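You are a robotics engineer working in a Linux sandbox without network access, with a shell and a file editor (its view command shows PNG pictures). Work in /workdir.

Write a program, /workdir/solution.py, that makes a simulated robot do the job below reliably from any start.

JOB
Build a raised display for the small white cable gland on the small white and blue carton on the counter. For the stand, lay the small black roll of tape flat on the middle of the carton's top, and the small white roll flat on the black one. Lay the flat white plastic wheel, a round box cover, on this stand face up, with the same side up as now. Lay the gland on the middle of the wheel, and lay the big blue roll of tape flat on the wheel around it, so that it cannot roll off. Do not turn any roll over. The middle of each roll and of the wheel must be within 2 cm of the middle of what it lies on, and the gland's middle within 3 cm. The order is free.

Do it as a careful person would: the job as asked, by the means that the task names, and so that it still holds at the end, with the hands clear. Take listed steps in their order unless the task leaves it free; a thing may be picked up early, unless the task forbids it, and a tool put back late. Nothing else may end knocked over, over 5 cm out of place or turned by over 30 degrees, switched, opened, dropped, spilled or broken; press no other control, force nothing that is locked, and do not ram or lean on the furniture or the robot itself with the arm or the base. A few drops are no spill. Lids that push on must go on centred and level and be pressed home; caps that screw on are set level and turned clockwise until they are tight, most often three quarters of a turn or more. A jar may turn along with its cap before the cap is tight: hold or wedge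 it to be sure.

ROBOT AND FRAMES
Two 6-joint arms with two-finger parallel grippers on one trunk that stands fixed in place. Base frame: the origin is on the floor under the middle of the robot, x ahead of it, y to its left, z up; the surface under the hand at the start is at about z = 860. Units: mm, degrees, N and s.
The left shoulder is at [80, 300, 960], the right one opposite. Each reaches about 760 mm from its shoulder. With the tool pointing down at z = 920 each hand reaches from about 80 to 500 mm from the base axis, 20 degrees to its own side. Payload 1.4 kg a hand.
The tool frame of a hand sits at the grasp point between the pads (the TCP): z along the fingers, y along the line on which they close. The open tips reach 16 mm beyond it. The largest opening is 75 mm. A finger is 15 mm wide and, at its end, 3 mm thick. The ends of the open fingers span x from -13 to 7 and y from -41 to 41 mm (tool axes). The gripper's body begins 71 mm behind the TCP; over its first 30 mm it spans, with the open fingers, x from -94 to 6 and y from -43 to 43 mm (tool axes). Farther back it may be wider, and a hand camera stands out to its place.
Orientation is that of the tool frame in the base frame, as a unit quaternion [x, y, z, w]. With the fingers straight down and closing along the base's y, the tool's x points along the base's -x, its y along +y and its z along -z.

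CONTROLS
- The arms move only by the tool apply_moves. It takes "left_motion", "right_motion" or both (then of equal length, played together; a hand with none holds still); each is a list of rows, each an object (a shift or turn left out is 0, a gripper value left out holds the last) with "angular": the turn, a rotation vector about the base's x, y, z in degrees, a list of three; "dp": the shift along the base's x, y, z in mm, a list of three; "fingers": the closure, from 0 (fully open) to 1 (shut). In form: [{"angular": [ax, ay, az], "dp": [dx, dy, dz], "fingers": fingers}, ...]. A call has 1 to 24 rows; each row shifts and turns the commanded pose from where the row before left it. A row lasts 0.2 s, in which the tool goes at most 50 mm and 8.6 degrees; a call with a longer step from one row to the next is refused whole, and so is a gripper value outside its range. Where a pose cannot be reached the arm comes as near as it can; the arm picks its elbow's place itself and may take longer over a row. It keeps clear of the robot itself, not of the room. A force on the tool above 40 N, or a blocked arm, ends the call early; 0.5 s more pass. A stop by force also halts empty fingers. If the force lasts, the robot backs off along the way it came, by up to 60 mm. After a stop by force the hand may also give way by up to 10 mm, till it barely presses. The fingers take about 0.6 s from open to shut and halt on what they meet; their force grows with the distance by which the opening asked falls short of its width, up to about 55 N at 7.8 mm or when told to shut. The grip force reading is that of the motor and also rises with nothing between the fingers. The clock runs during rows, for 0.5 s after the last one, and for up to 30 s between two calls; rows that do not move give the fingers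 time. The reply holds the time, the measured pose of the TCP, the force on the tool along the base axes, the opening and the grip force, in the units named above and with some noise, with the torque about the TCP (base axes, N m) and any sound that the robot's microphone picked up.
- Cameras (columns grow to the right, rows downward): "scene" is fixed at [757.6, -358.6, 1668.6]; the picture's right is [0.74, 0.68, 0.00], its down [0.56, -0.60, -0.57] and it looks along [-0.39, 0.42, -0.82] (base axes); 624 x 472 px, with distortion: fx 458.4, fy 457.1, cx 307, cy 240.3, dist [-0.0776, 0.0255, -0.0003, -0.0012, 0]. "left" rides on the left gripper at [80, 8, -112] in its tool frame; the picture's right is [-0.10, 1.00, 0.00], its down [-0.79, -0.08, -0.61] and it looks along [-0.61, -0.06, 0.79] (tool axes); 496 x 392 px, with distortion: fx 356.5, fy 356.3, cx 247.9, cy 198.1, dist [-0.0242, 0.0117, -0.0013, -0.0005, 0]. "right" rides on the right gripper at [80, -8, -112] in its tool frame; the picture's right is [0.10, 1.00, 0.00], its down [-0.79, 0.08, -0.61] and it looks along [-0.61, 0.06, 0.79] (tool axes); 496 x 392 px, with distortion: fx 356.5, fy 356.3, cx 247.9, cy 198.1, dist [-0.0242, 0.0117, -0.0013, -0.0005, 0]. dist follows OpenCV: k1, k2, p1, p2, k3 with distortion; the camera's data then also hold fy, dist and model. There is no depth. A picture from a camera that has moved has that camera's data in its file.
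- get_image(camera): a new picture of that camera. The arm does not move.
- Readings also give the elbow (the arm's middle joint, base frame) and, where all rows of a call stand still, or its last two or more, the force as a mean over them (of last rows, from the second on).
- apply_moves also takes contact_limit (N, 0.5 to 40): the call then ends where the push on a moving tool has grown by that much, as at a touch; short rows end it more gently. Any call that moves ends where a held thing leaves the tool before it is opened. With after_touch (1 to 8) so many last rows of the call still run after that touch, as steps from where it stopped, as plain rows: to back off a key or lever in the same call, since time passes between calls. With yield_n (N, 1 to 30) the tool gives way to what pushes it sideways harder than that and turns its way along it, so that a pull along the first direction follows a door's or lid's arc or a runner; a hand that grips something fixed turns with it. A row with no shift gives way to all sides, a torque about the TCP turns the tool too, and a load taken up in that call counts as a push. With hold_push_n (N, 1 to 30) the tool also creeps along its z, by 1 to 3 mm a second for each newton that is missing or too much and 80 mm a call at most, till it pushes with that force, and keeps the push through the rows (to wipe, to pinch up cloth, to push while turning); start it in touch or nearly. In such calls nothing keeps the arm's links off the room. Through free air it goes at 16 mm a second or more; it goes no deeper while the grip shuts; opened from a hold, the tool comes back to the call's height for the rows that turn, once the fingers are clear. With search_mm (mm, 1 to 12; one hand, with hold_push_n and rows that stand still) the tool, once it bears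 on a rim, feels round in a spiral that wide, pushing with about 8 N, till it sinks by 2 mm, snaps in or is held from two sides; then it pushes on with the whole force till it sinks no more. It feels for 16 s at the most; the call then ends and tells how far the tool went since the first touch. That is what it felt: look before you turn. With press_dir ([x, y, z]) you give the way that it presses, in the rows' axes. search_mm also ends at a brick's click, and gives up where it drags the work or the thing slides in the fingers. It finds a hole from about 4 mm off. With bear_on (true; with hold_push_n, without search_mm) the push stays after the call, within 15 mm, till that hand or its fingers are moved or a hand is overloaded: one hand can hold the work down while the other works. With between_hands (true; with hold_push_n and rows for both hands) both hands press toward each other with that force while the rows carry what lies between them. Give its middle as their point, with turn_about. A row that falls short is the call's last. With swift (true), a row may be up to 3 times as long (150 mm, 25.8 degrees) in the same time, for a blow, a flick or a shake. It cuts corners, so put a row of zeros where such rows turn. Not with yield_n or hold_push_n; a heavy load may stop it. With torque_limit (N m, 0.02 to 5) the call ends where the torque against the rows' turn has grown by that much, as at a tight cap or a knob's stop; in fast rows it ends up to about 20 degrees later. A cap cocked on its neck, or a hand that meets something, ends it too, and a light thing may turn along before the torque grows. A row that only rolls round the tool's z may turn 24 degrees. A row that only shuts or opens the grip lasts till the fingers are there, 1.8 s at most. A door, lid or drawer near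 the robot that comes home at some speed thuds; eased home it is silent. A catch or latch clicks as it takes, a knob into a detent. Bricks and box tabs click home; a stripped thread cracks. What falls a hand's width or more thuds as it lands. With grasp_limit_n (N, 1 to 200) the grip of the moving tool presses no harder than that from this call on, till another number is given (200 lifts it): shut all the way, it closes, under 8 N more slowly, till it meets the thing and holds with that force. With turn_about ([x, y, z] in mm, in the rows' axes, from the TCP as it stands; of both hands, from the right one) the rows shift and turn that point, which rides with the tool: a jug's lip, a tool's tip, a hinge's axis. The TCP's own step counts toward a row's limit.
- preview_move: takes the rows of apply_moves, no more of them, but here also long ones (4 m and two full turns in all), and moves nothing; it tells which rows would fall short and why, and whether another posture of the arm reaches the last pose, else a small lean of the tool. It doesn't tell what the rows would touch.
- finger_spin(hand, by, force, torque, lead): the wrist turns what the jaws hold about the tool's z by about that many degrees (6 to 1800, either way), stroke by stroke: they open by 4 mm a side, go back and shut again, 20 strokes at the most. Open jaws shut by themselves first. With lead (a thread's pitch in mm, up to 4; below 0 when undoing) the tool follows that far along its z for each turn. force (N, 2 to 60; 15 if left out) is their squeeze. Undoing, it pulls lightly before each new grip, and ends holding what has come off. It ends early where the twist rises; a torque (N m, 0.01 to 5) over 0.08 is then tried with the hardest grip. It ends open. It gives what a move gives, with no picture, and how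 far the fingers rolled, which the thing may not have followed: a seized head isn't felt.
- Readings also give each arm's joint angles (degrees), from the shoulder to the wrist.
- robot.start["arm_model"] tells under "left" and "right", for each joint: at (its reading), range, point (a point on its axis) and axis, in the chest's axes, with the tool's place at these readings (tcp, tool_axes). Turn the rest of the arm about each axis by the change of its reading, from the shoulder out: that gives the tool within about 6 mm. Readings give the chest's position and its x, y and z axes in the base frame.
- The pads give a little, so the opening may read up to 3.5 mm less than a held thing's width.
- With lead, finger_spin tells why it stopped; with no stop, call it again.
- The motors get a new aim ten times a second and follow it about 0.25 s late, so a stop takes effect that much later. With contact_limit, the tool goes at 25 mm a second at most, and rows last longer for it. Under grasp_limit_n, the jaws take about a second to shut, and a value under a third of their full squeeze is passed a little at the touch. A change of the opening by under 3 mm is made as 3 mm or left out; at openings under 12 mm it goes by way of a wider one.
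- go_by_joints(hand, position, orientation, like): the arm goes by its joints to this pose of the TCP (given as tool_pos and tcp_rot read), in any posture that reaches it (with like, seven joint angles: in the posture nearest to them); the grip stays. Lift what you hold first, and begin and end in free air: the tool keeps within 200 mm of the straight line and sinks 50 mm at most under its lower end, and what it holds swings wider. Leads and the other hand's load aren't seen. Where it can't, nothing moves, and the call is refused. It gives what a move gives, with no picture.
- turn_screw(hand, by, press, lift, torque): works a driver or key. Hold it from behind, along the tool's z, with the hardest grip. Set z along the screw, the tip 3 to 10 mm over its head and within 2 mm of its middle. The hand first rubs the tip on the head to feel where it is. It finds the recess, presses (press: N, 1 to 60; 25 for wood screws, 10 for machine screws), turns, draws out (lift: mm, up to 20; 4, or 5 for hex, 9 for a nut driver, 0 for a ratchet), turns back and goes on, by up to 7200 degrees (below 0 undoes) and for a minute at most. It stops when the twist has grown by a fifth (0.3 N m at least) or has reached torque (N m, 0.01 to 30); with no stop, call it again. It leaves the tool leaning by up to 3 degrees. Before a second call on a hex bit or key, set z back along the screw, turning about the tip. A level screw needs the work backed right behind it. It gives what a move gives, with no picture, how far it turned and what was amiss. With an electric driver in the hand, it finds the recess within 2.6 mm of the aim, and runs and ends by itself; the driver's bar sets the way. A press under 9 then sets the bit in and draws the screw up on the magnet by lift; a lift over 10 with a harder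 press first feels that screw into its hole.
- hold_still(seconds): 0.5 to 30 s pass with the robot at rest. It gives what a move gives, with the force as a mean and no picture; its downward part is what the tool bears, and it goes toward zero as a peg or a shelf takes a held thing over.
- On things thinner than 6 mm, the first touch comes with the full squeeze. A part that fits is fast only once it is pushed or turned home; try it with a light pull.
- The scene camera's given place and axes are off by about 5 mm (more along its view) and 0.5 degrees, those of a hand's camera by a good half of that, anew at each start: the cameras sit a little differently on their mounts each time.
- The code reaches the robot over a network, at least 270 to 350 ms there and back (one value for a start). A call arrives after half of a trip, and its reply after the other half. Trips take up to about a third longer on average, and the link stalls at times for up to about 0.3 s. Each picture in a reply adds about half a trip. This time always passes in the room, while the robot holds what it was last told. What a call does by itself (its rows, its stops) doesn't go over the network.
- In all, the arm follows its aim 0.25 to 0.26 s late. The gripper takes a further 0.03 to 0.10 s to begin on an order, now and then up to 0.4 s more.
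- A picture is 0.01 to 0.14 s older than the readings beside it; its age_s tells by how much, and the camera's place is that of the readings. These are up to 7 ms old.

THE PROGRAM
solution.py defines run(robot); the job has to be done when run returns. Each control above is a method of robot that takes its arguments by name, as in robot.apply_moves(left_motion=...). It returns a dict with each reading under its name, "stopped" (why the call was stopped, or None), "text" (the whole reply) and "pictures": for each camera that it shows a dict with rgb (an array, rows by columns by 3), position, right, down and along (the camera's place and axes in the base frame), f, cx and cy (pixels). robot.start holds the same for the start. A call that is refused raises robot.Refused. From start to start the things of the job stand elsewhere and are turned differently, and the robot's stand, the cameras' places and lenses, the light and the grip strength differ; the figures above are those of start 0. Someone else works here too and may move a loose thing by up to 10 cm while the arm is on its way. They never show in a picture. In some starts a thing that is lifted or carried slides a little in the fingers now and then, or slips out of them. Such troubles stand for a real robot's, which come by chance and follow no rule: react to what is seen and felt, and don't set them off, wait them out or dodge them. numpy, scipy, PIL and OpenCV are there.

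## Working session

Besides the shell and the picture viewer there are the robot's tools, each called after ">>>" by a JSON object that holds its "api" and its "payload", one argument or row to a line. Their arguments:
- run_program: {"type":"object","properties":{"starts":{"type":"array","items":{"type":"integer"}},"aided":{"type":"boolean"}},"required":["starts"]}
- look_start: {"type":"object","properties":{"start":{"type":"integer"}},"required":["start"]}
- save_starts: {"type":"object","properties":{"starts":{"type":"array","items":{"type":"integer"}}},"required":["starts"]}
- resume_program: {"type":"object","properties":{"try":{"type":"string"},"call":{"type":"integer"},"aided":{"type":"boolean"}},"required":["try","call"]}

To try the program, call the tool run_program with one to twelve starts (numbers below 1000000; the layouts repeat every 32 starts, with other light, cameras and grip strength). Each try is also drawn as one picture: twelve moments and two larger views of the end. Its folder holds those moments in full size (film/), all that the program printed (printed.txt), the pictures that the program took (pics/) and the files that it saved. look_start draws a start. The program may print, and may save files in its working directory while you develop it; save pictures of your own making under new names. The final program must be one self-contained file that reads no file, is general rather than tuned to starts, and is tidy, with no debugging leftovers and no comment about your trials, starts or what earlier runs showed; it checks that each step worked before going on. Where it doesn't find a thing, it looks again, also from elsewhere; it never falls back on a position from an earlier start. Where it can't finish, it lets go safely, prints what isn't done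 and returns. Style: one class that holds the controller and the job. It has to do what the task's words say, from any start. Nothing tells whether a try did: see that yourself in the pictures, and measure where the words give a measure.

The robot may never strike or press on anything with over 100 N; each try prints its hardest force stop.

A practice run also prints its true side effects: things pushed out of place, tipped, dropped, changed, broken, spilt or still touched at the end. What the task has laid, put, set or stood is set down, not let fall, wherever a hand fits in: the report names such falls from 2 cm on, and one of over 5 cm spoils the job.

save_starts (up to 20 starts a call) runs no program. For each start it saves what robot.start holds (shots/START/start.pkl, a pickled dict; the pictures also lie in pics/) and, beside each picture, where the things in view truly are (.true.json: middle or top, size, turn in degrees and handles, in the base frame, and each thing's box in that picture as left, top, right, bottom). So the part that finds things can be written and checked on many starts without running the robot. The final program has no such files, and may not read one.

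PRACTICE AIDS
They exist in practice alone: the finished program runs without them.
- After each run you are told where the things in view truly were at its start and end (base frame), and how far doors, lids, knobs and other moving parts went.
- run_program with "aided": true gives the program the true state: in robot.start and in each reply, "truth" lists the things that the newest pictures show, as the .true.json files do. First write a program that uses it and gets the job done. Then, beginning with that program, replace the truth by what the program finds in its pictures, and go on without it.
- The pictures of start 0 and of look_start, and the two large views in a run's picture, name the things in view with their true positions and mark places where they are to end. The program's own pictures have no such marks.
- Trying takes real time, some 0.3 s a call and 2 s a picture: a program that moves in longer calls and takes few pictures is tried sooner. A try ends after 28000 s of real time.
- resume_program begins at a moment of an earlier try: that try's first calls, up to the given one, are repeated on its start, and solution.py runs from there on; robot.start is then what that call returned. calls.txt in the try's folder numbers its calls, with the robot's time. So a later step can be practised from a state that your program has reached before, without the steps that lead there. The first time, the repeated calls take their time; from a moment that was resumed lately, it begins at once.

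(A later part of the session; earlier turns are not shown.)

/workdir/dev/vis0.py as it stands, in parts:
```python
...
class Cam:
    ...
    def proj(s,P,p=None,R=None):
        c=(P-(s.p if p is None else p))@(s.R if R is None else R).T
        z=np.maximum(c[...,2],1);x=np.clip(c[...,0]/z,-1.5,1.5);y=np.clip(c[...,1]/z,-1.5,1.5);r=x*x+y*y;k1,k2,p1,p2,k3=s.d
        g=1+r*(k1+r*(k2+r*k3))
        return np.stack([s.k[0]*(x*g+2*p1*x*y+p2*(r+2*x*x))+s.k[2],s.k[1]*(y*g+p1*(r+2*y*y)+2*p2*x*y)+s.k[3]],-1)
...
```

View /workdir/viz/a.png

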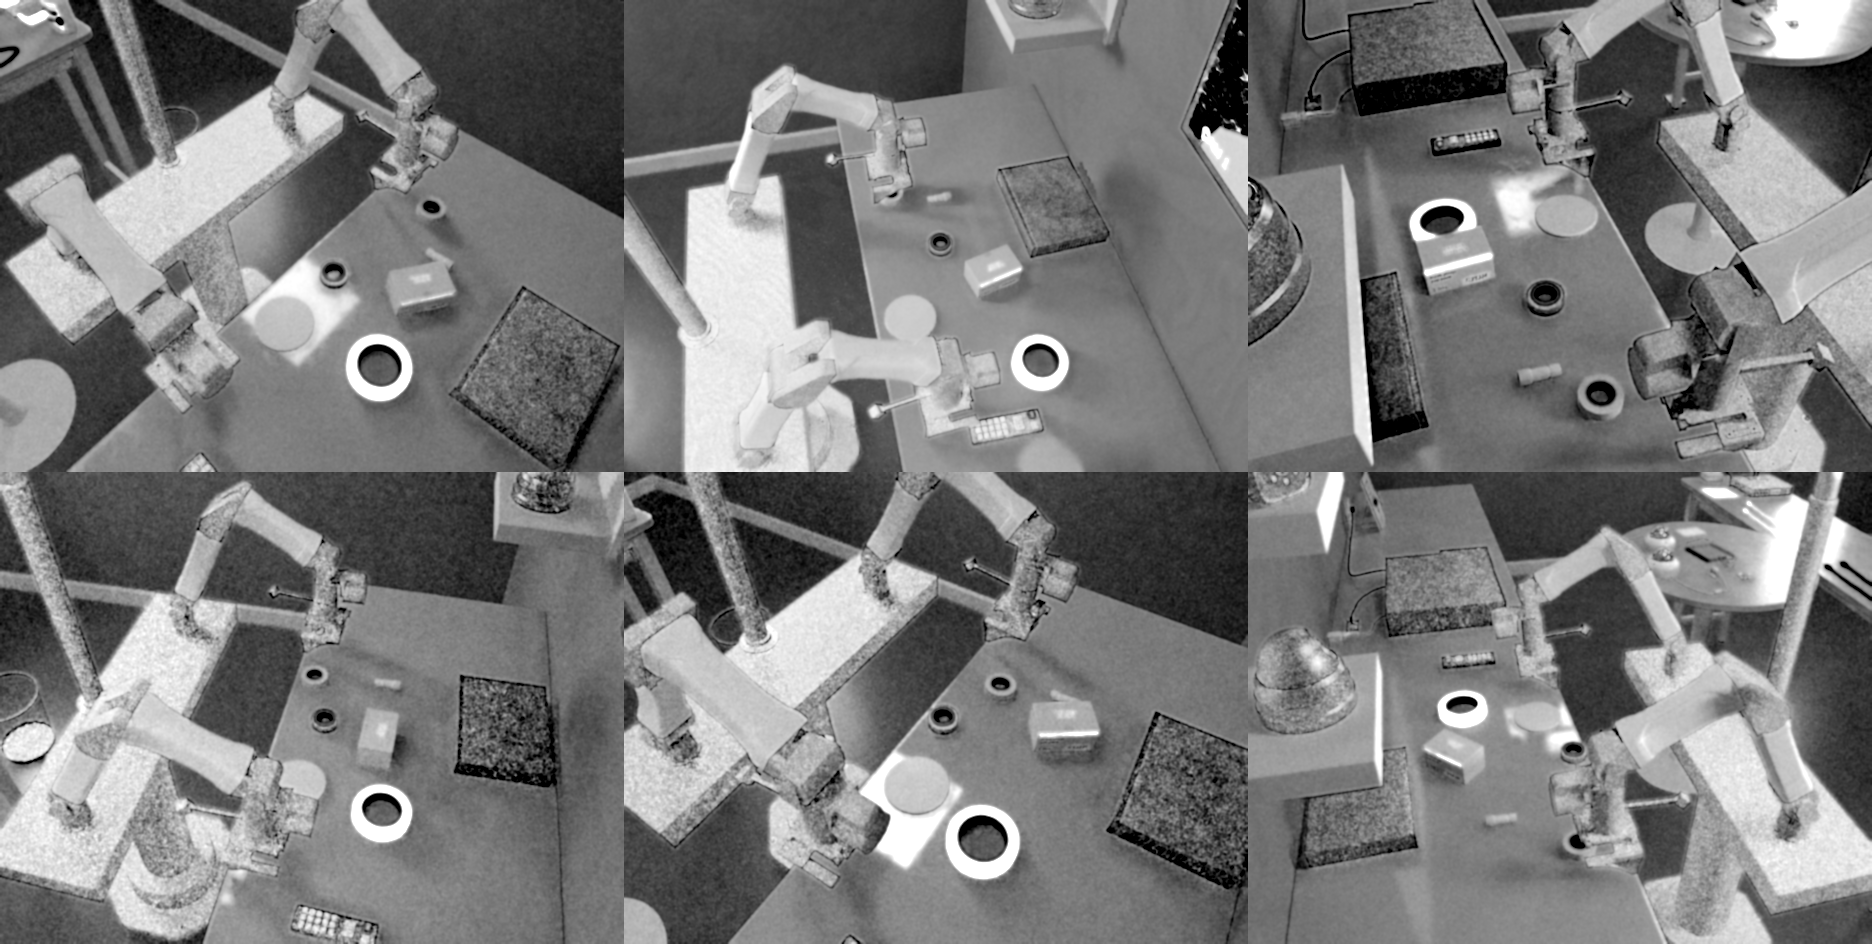

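View /workdir/viz/b.png

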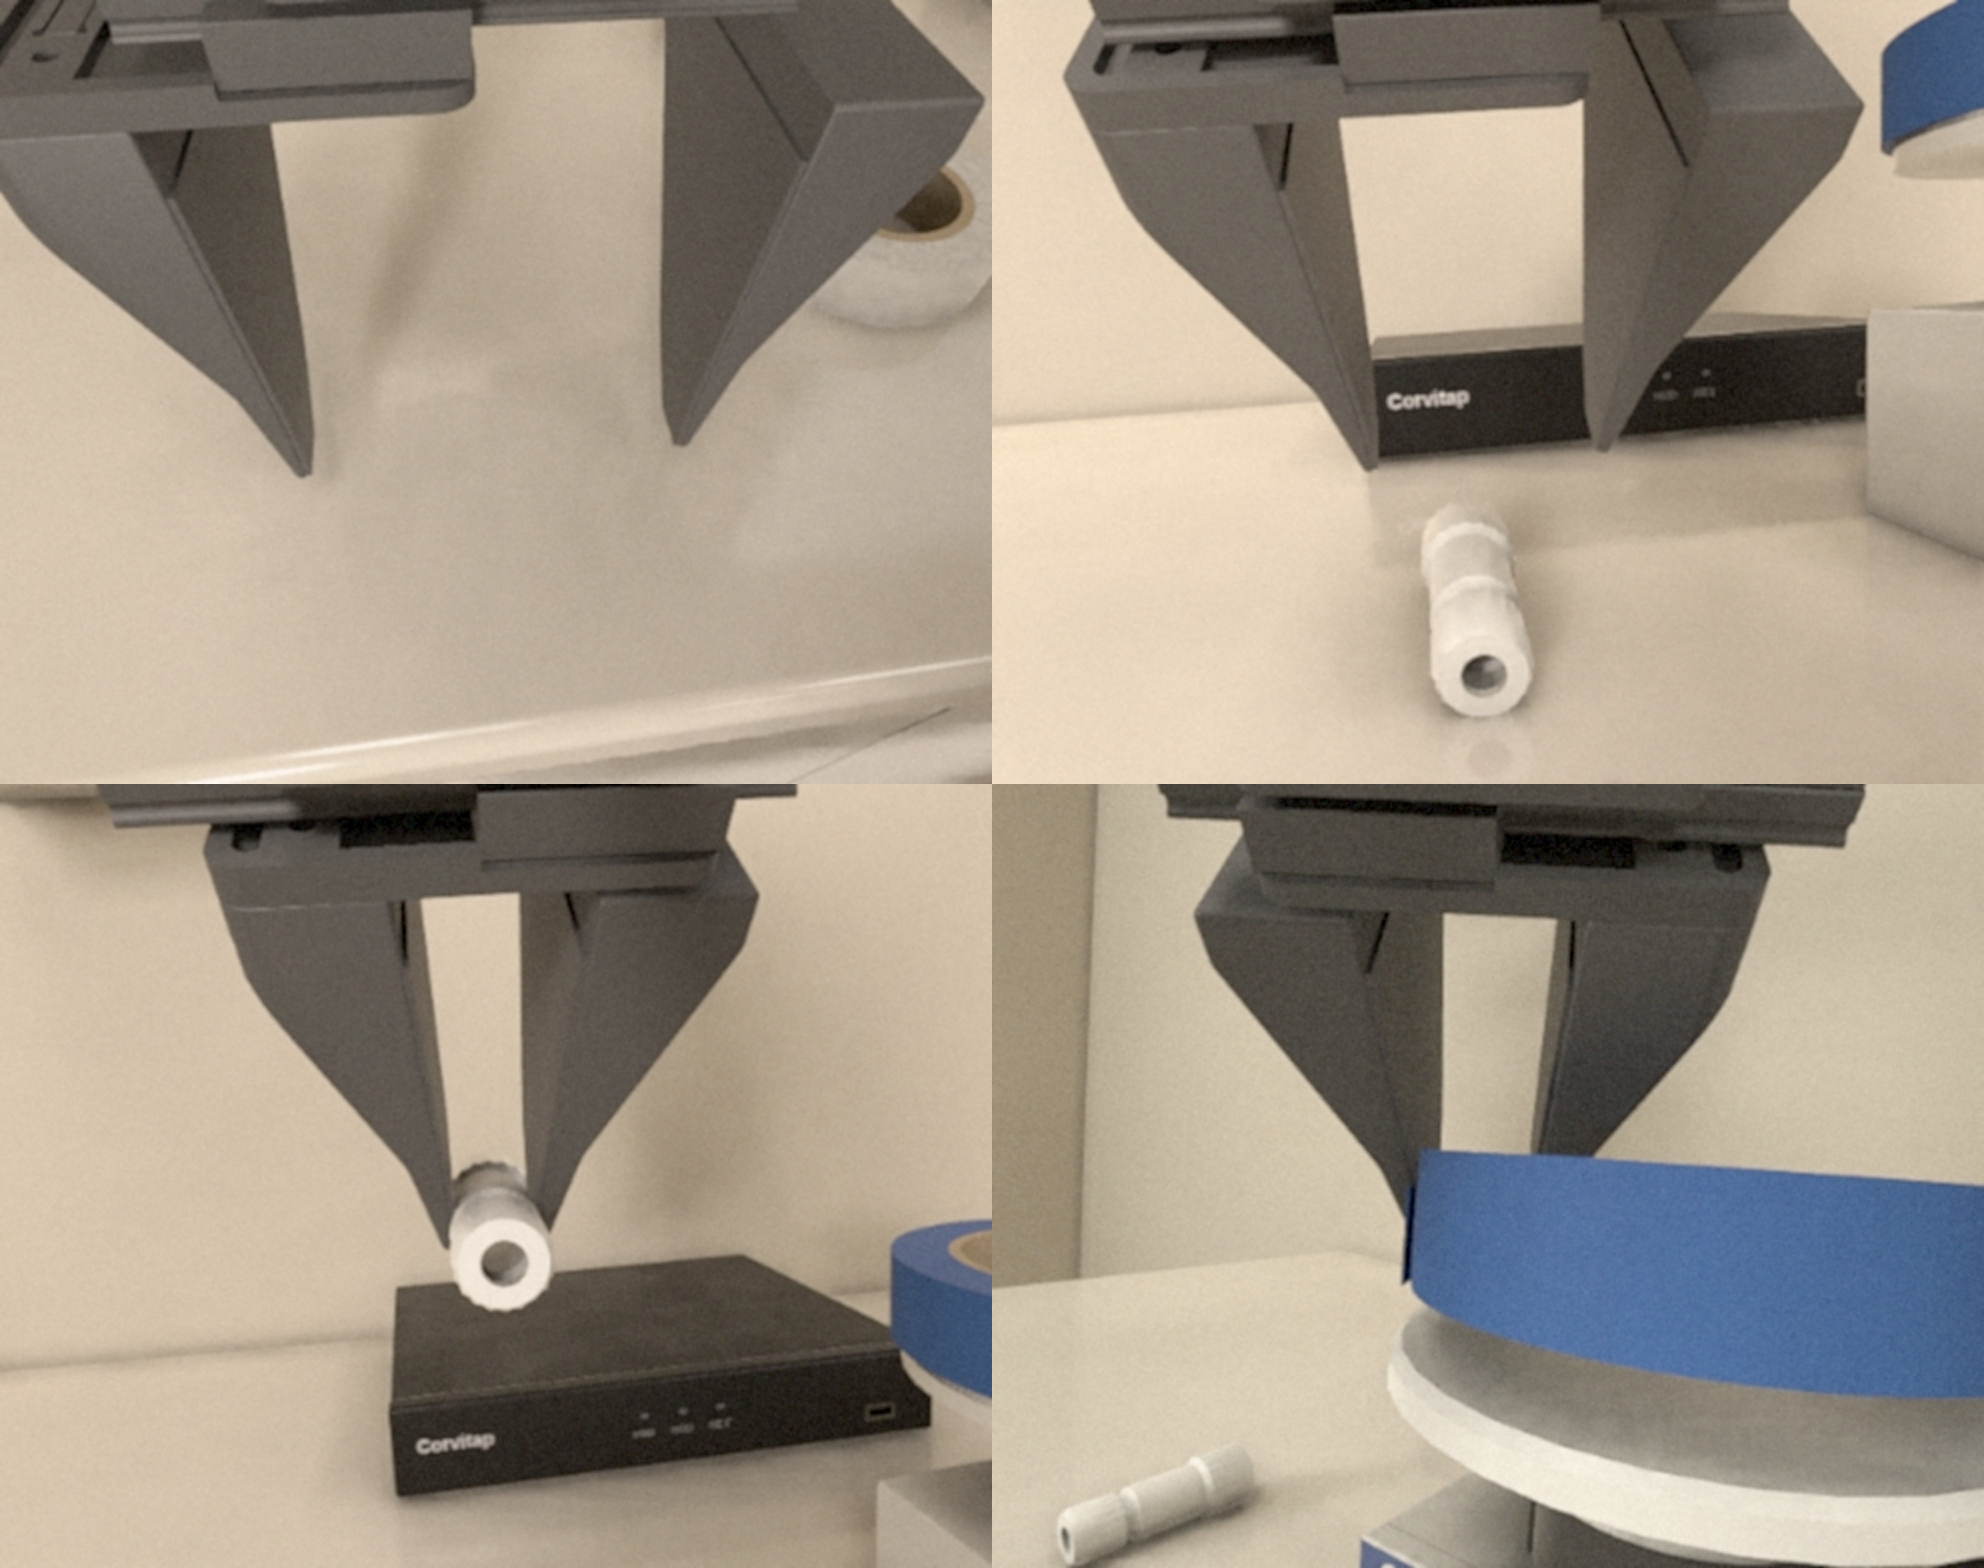

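```bash
cd /workdir; cat > dev/fing.py <<'E'
import pickle,numpy as np,cv2,sys
sys.path.insert(0,'dev')
from vis0 import *
np.set_printoptions(precision=2,suppress=True,linewidth=170)
out={}
for h in('left','right'):
  A=[];M=[]
  for s in range(32):
    d=pickle.load(open(f'shots/{s}/start.pkl','rb'));p=d['pictures'][h];c=Cam(p)
    T=np.array(d[h+'_tool_pos']);R=Ro.from_quat(d[h+'_tcp_rot']).as_matrix()
    cp=R.T@(c.p-T);cR=c.R@R;M.append(np.r_[cp,cR[2],cR[0],p['f'],p['cx'],p['cy'],p['rgb'].shape[1],d[h+'_finger_gap']])
    g=c.rgb.astype(np.float32).mean(2);g=np.clip(g/np.percentile(g,75),0,1)
    row=[]
    for sg in(-1,1):
        x,z=np.meshgrid(np.arange(-70,30,.25),np.arange(-80,30,.25));P=np.stack([x,0*x+sg*37.5,z],-1)
        u=c.proj(P,cp,cR).astype(np.float32);row.append(cv2.remap(g,u,None,1))
        y,z=np.meshgrid(np.arange(0,100,.25),np.arange(-80,30,.25));P=np.stack([0*y+4,sg*y,z],-1)
        u=c.proj(P,cp,cR).astype(np.float32);row.append(cv2.remap(g,u,None,1))
    A.append(np.hstack(row))
  M=np.array(M);print(h,M.mean(0),M.std(0),sep='\n')
  out[h]=np.vstack([np.median(A,0),A[2]])
im=cv2.cvtColor((255*np.vstack([out['left'],out['right']])**.7).astype(np.uint8),cv2.COLOR_GRAY2BGR)
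im[::40,::4]=(0,0,255);im[::4,::40]=(0,0,255)
cv2.imwrite('viz/a.png',im)
E
python dev/fing.py
```

```text
left
[  80.19    7.65 -111.76   -0.61   -0.06    0.79   -0.1     1.      0.    356.5   247.9   198.1   496.     74.99]
[0.57 0.54 0.17 0.   0.   0.   0.   0.   0.   0.   0.   0.   0.   0.07]
right
[  80.33   -8.08 -111.14   -0.61    0.06    0.79    0.1     1.     -0.    356.5   247.9   198.1   496.     74.99]
[0.72 0.85 0.17 0.   0.   0.   0.   0.   0.   0.   0.   0.   0.   0.07]
```

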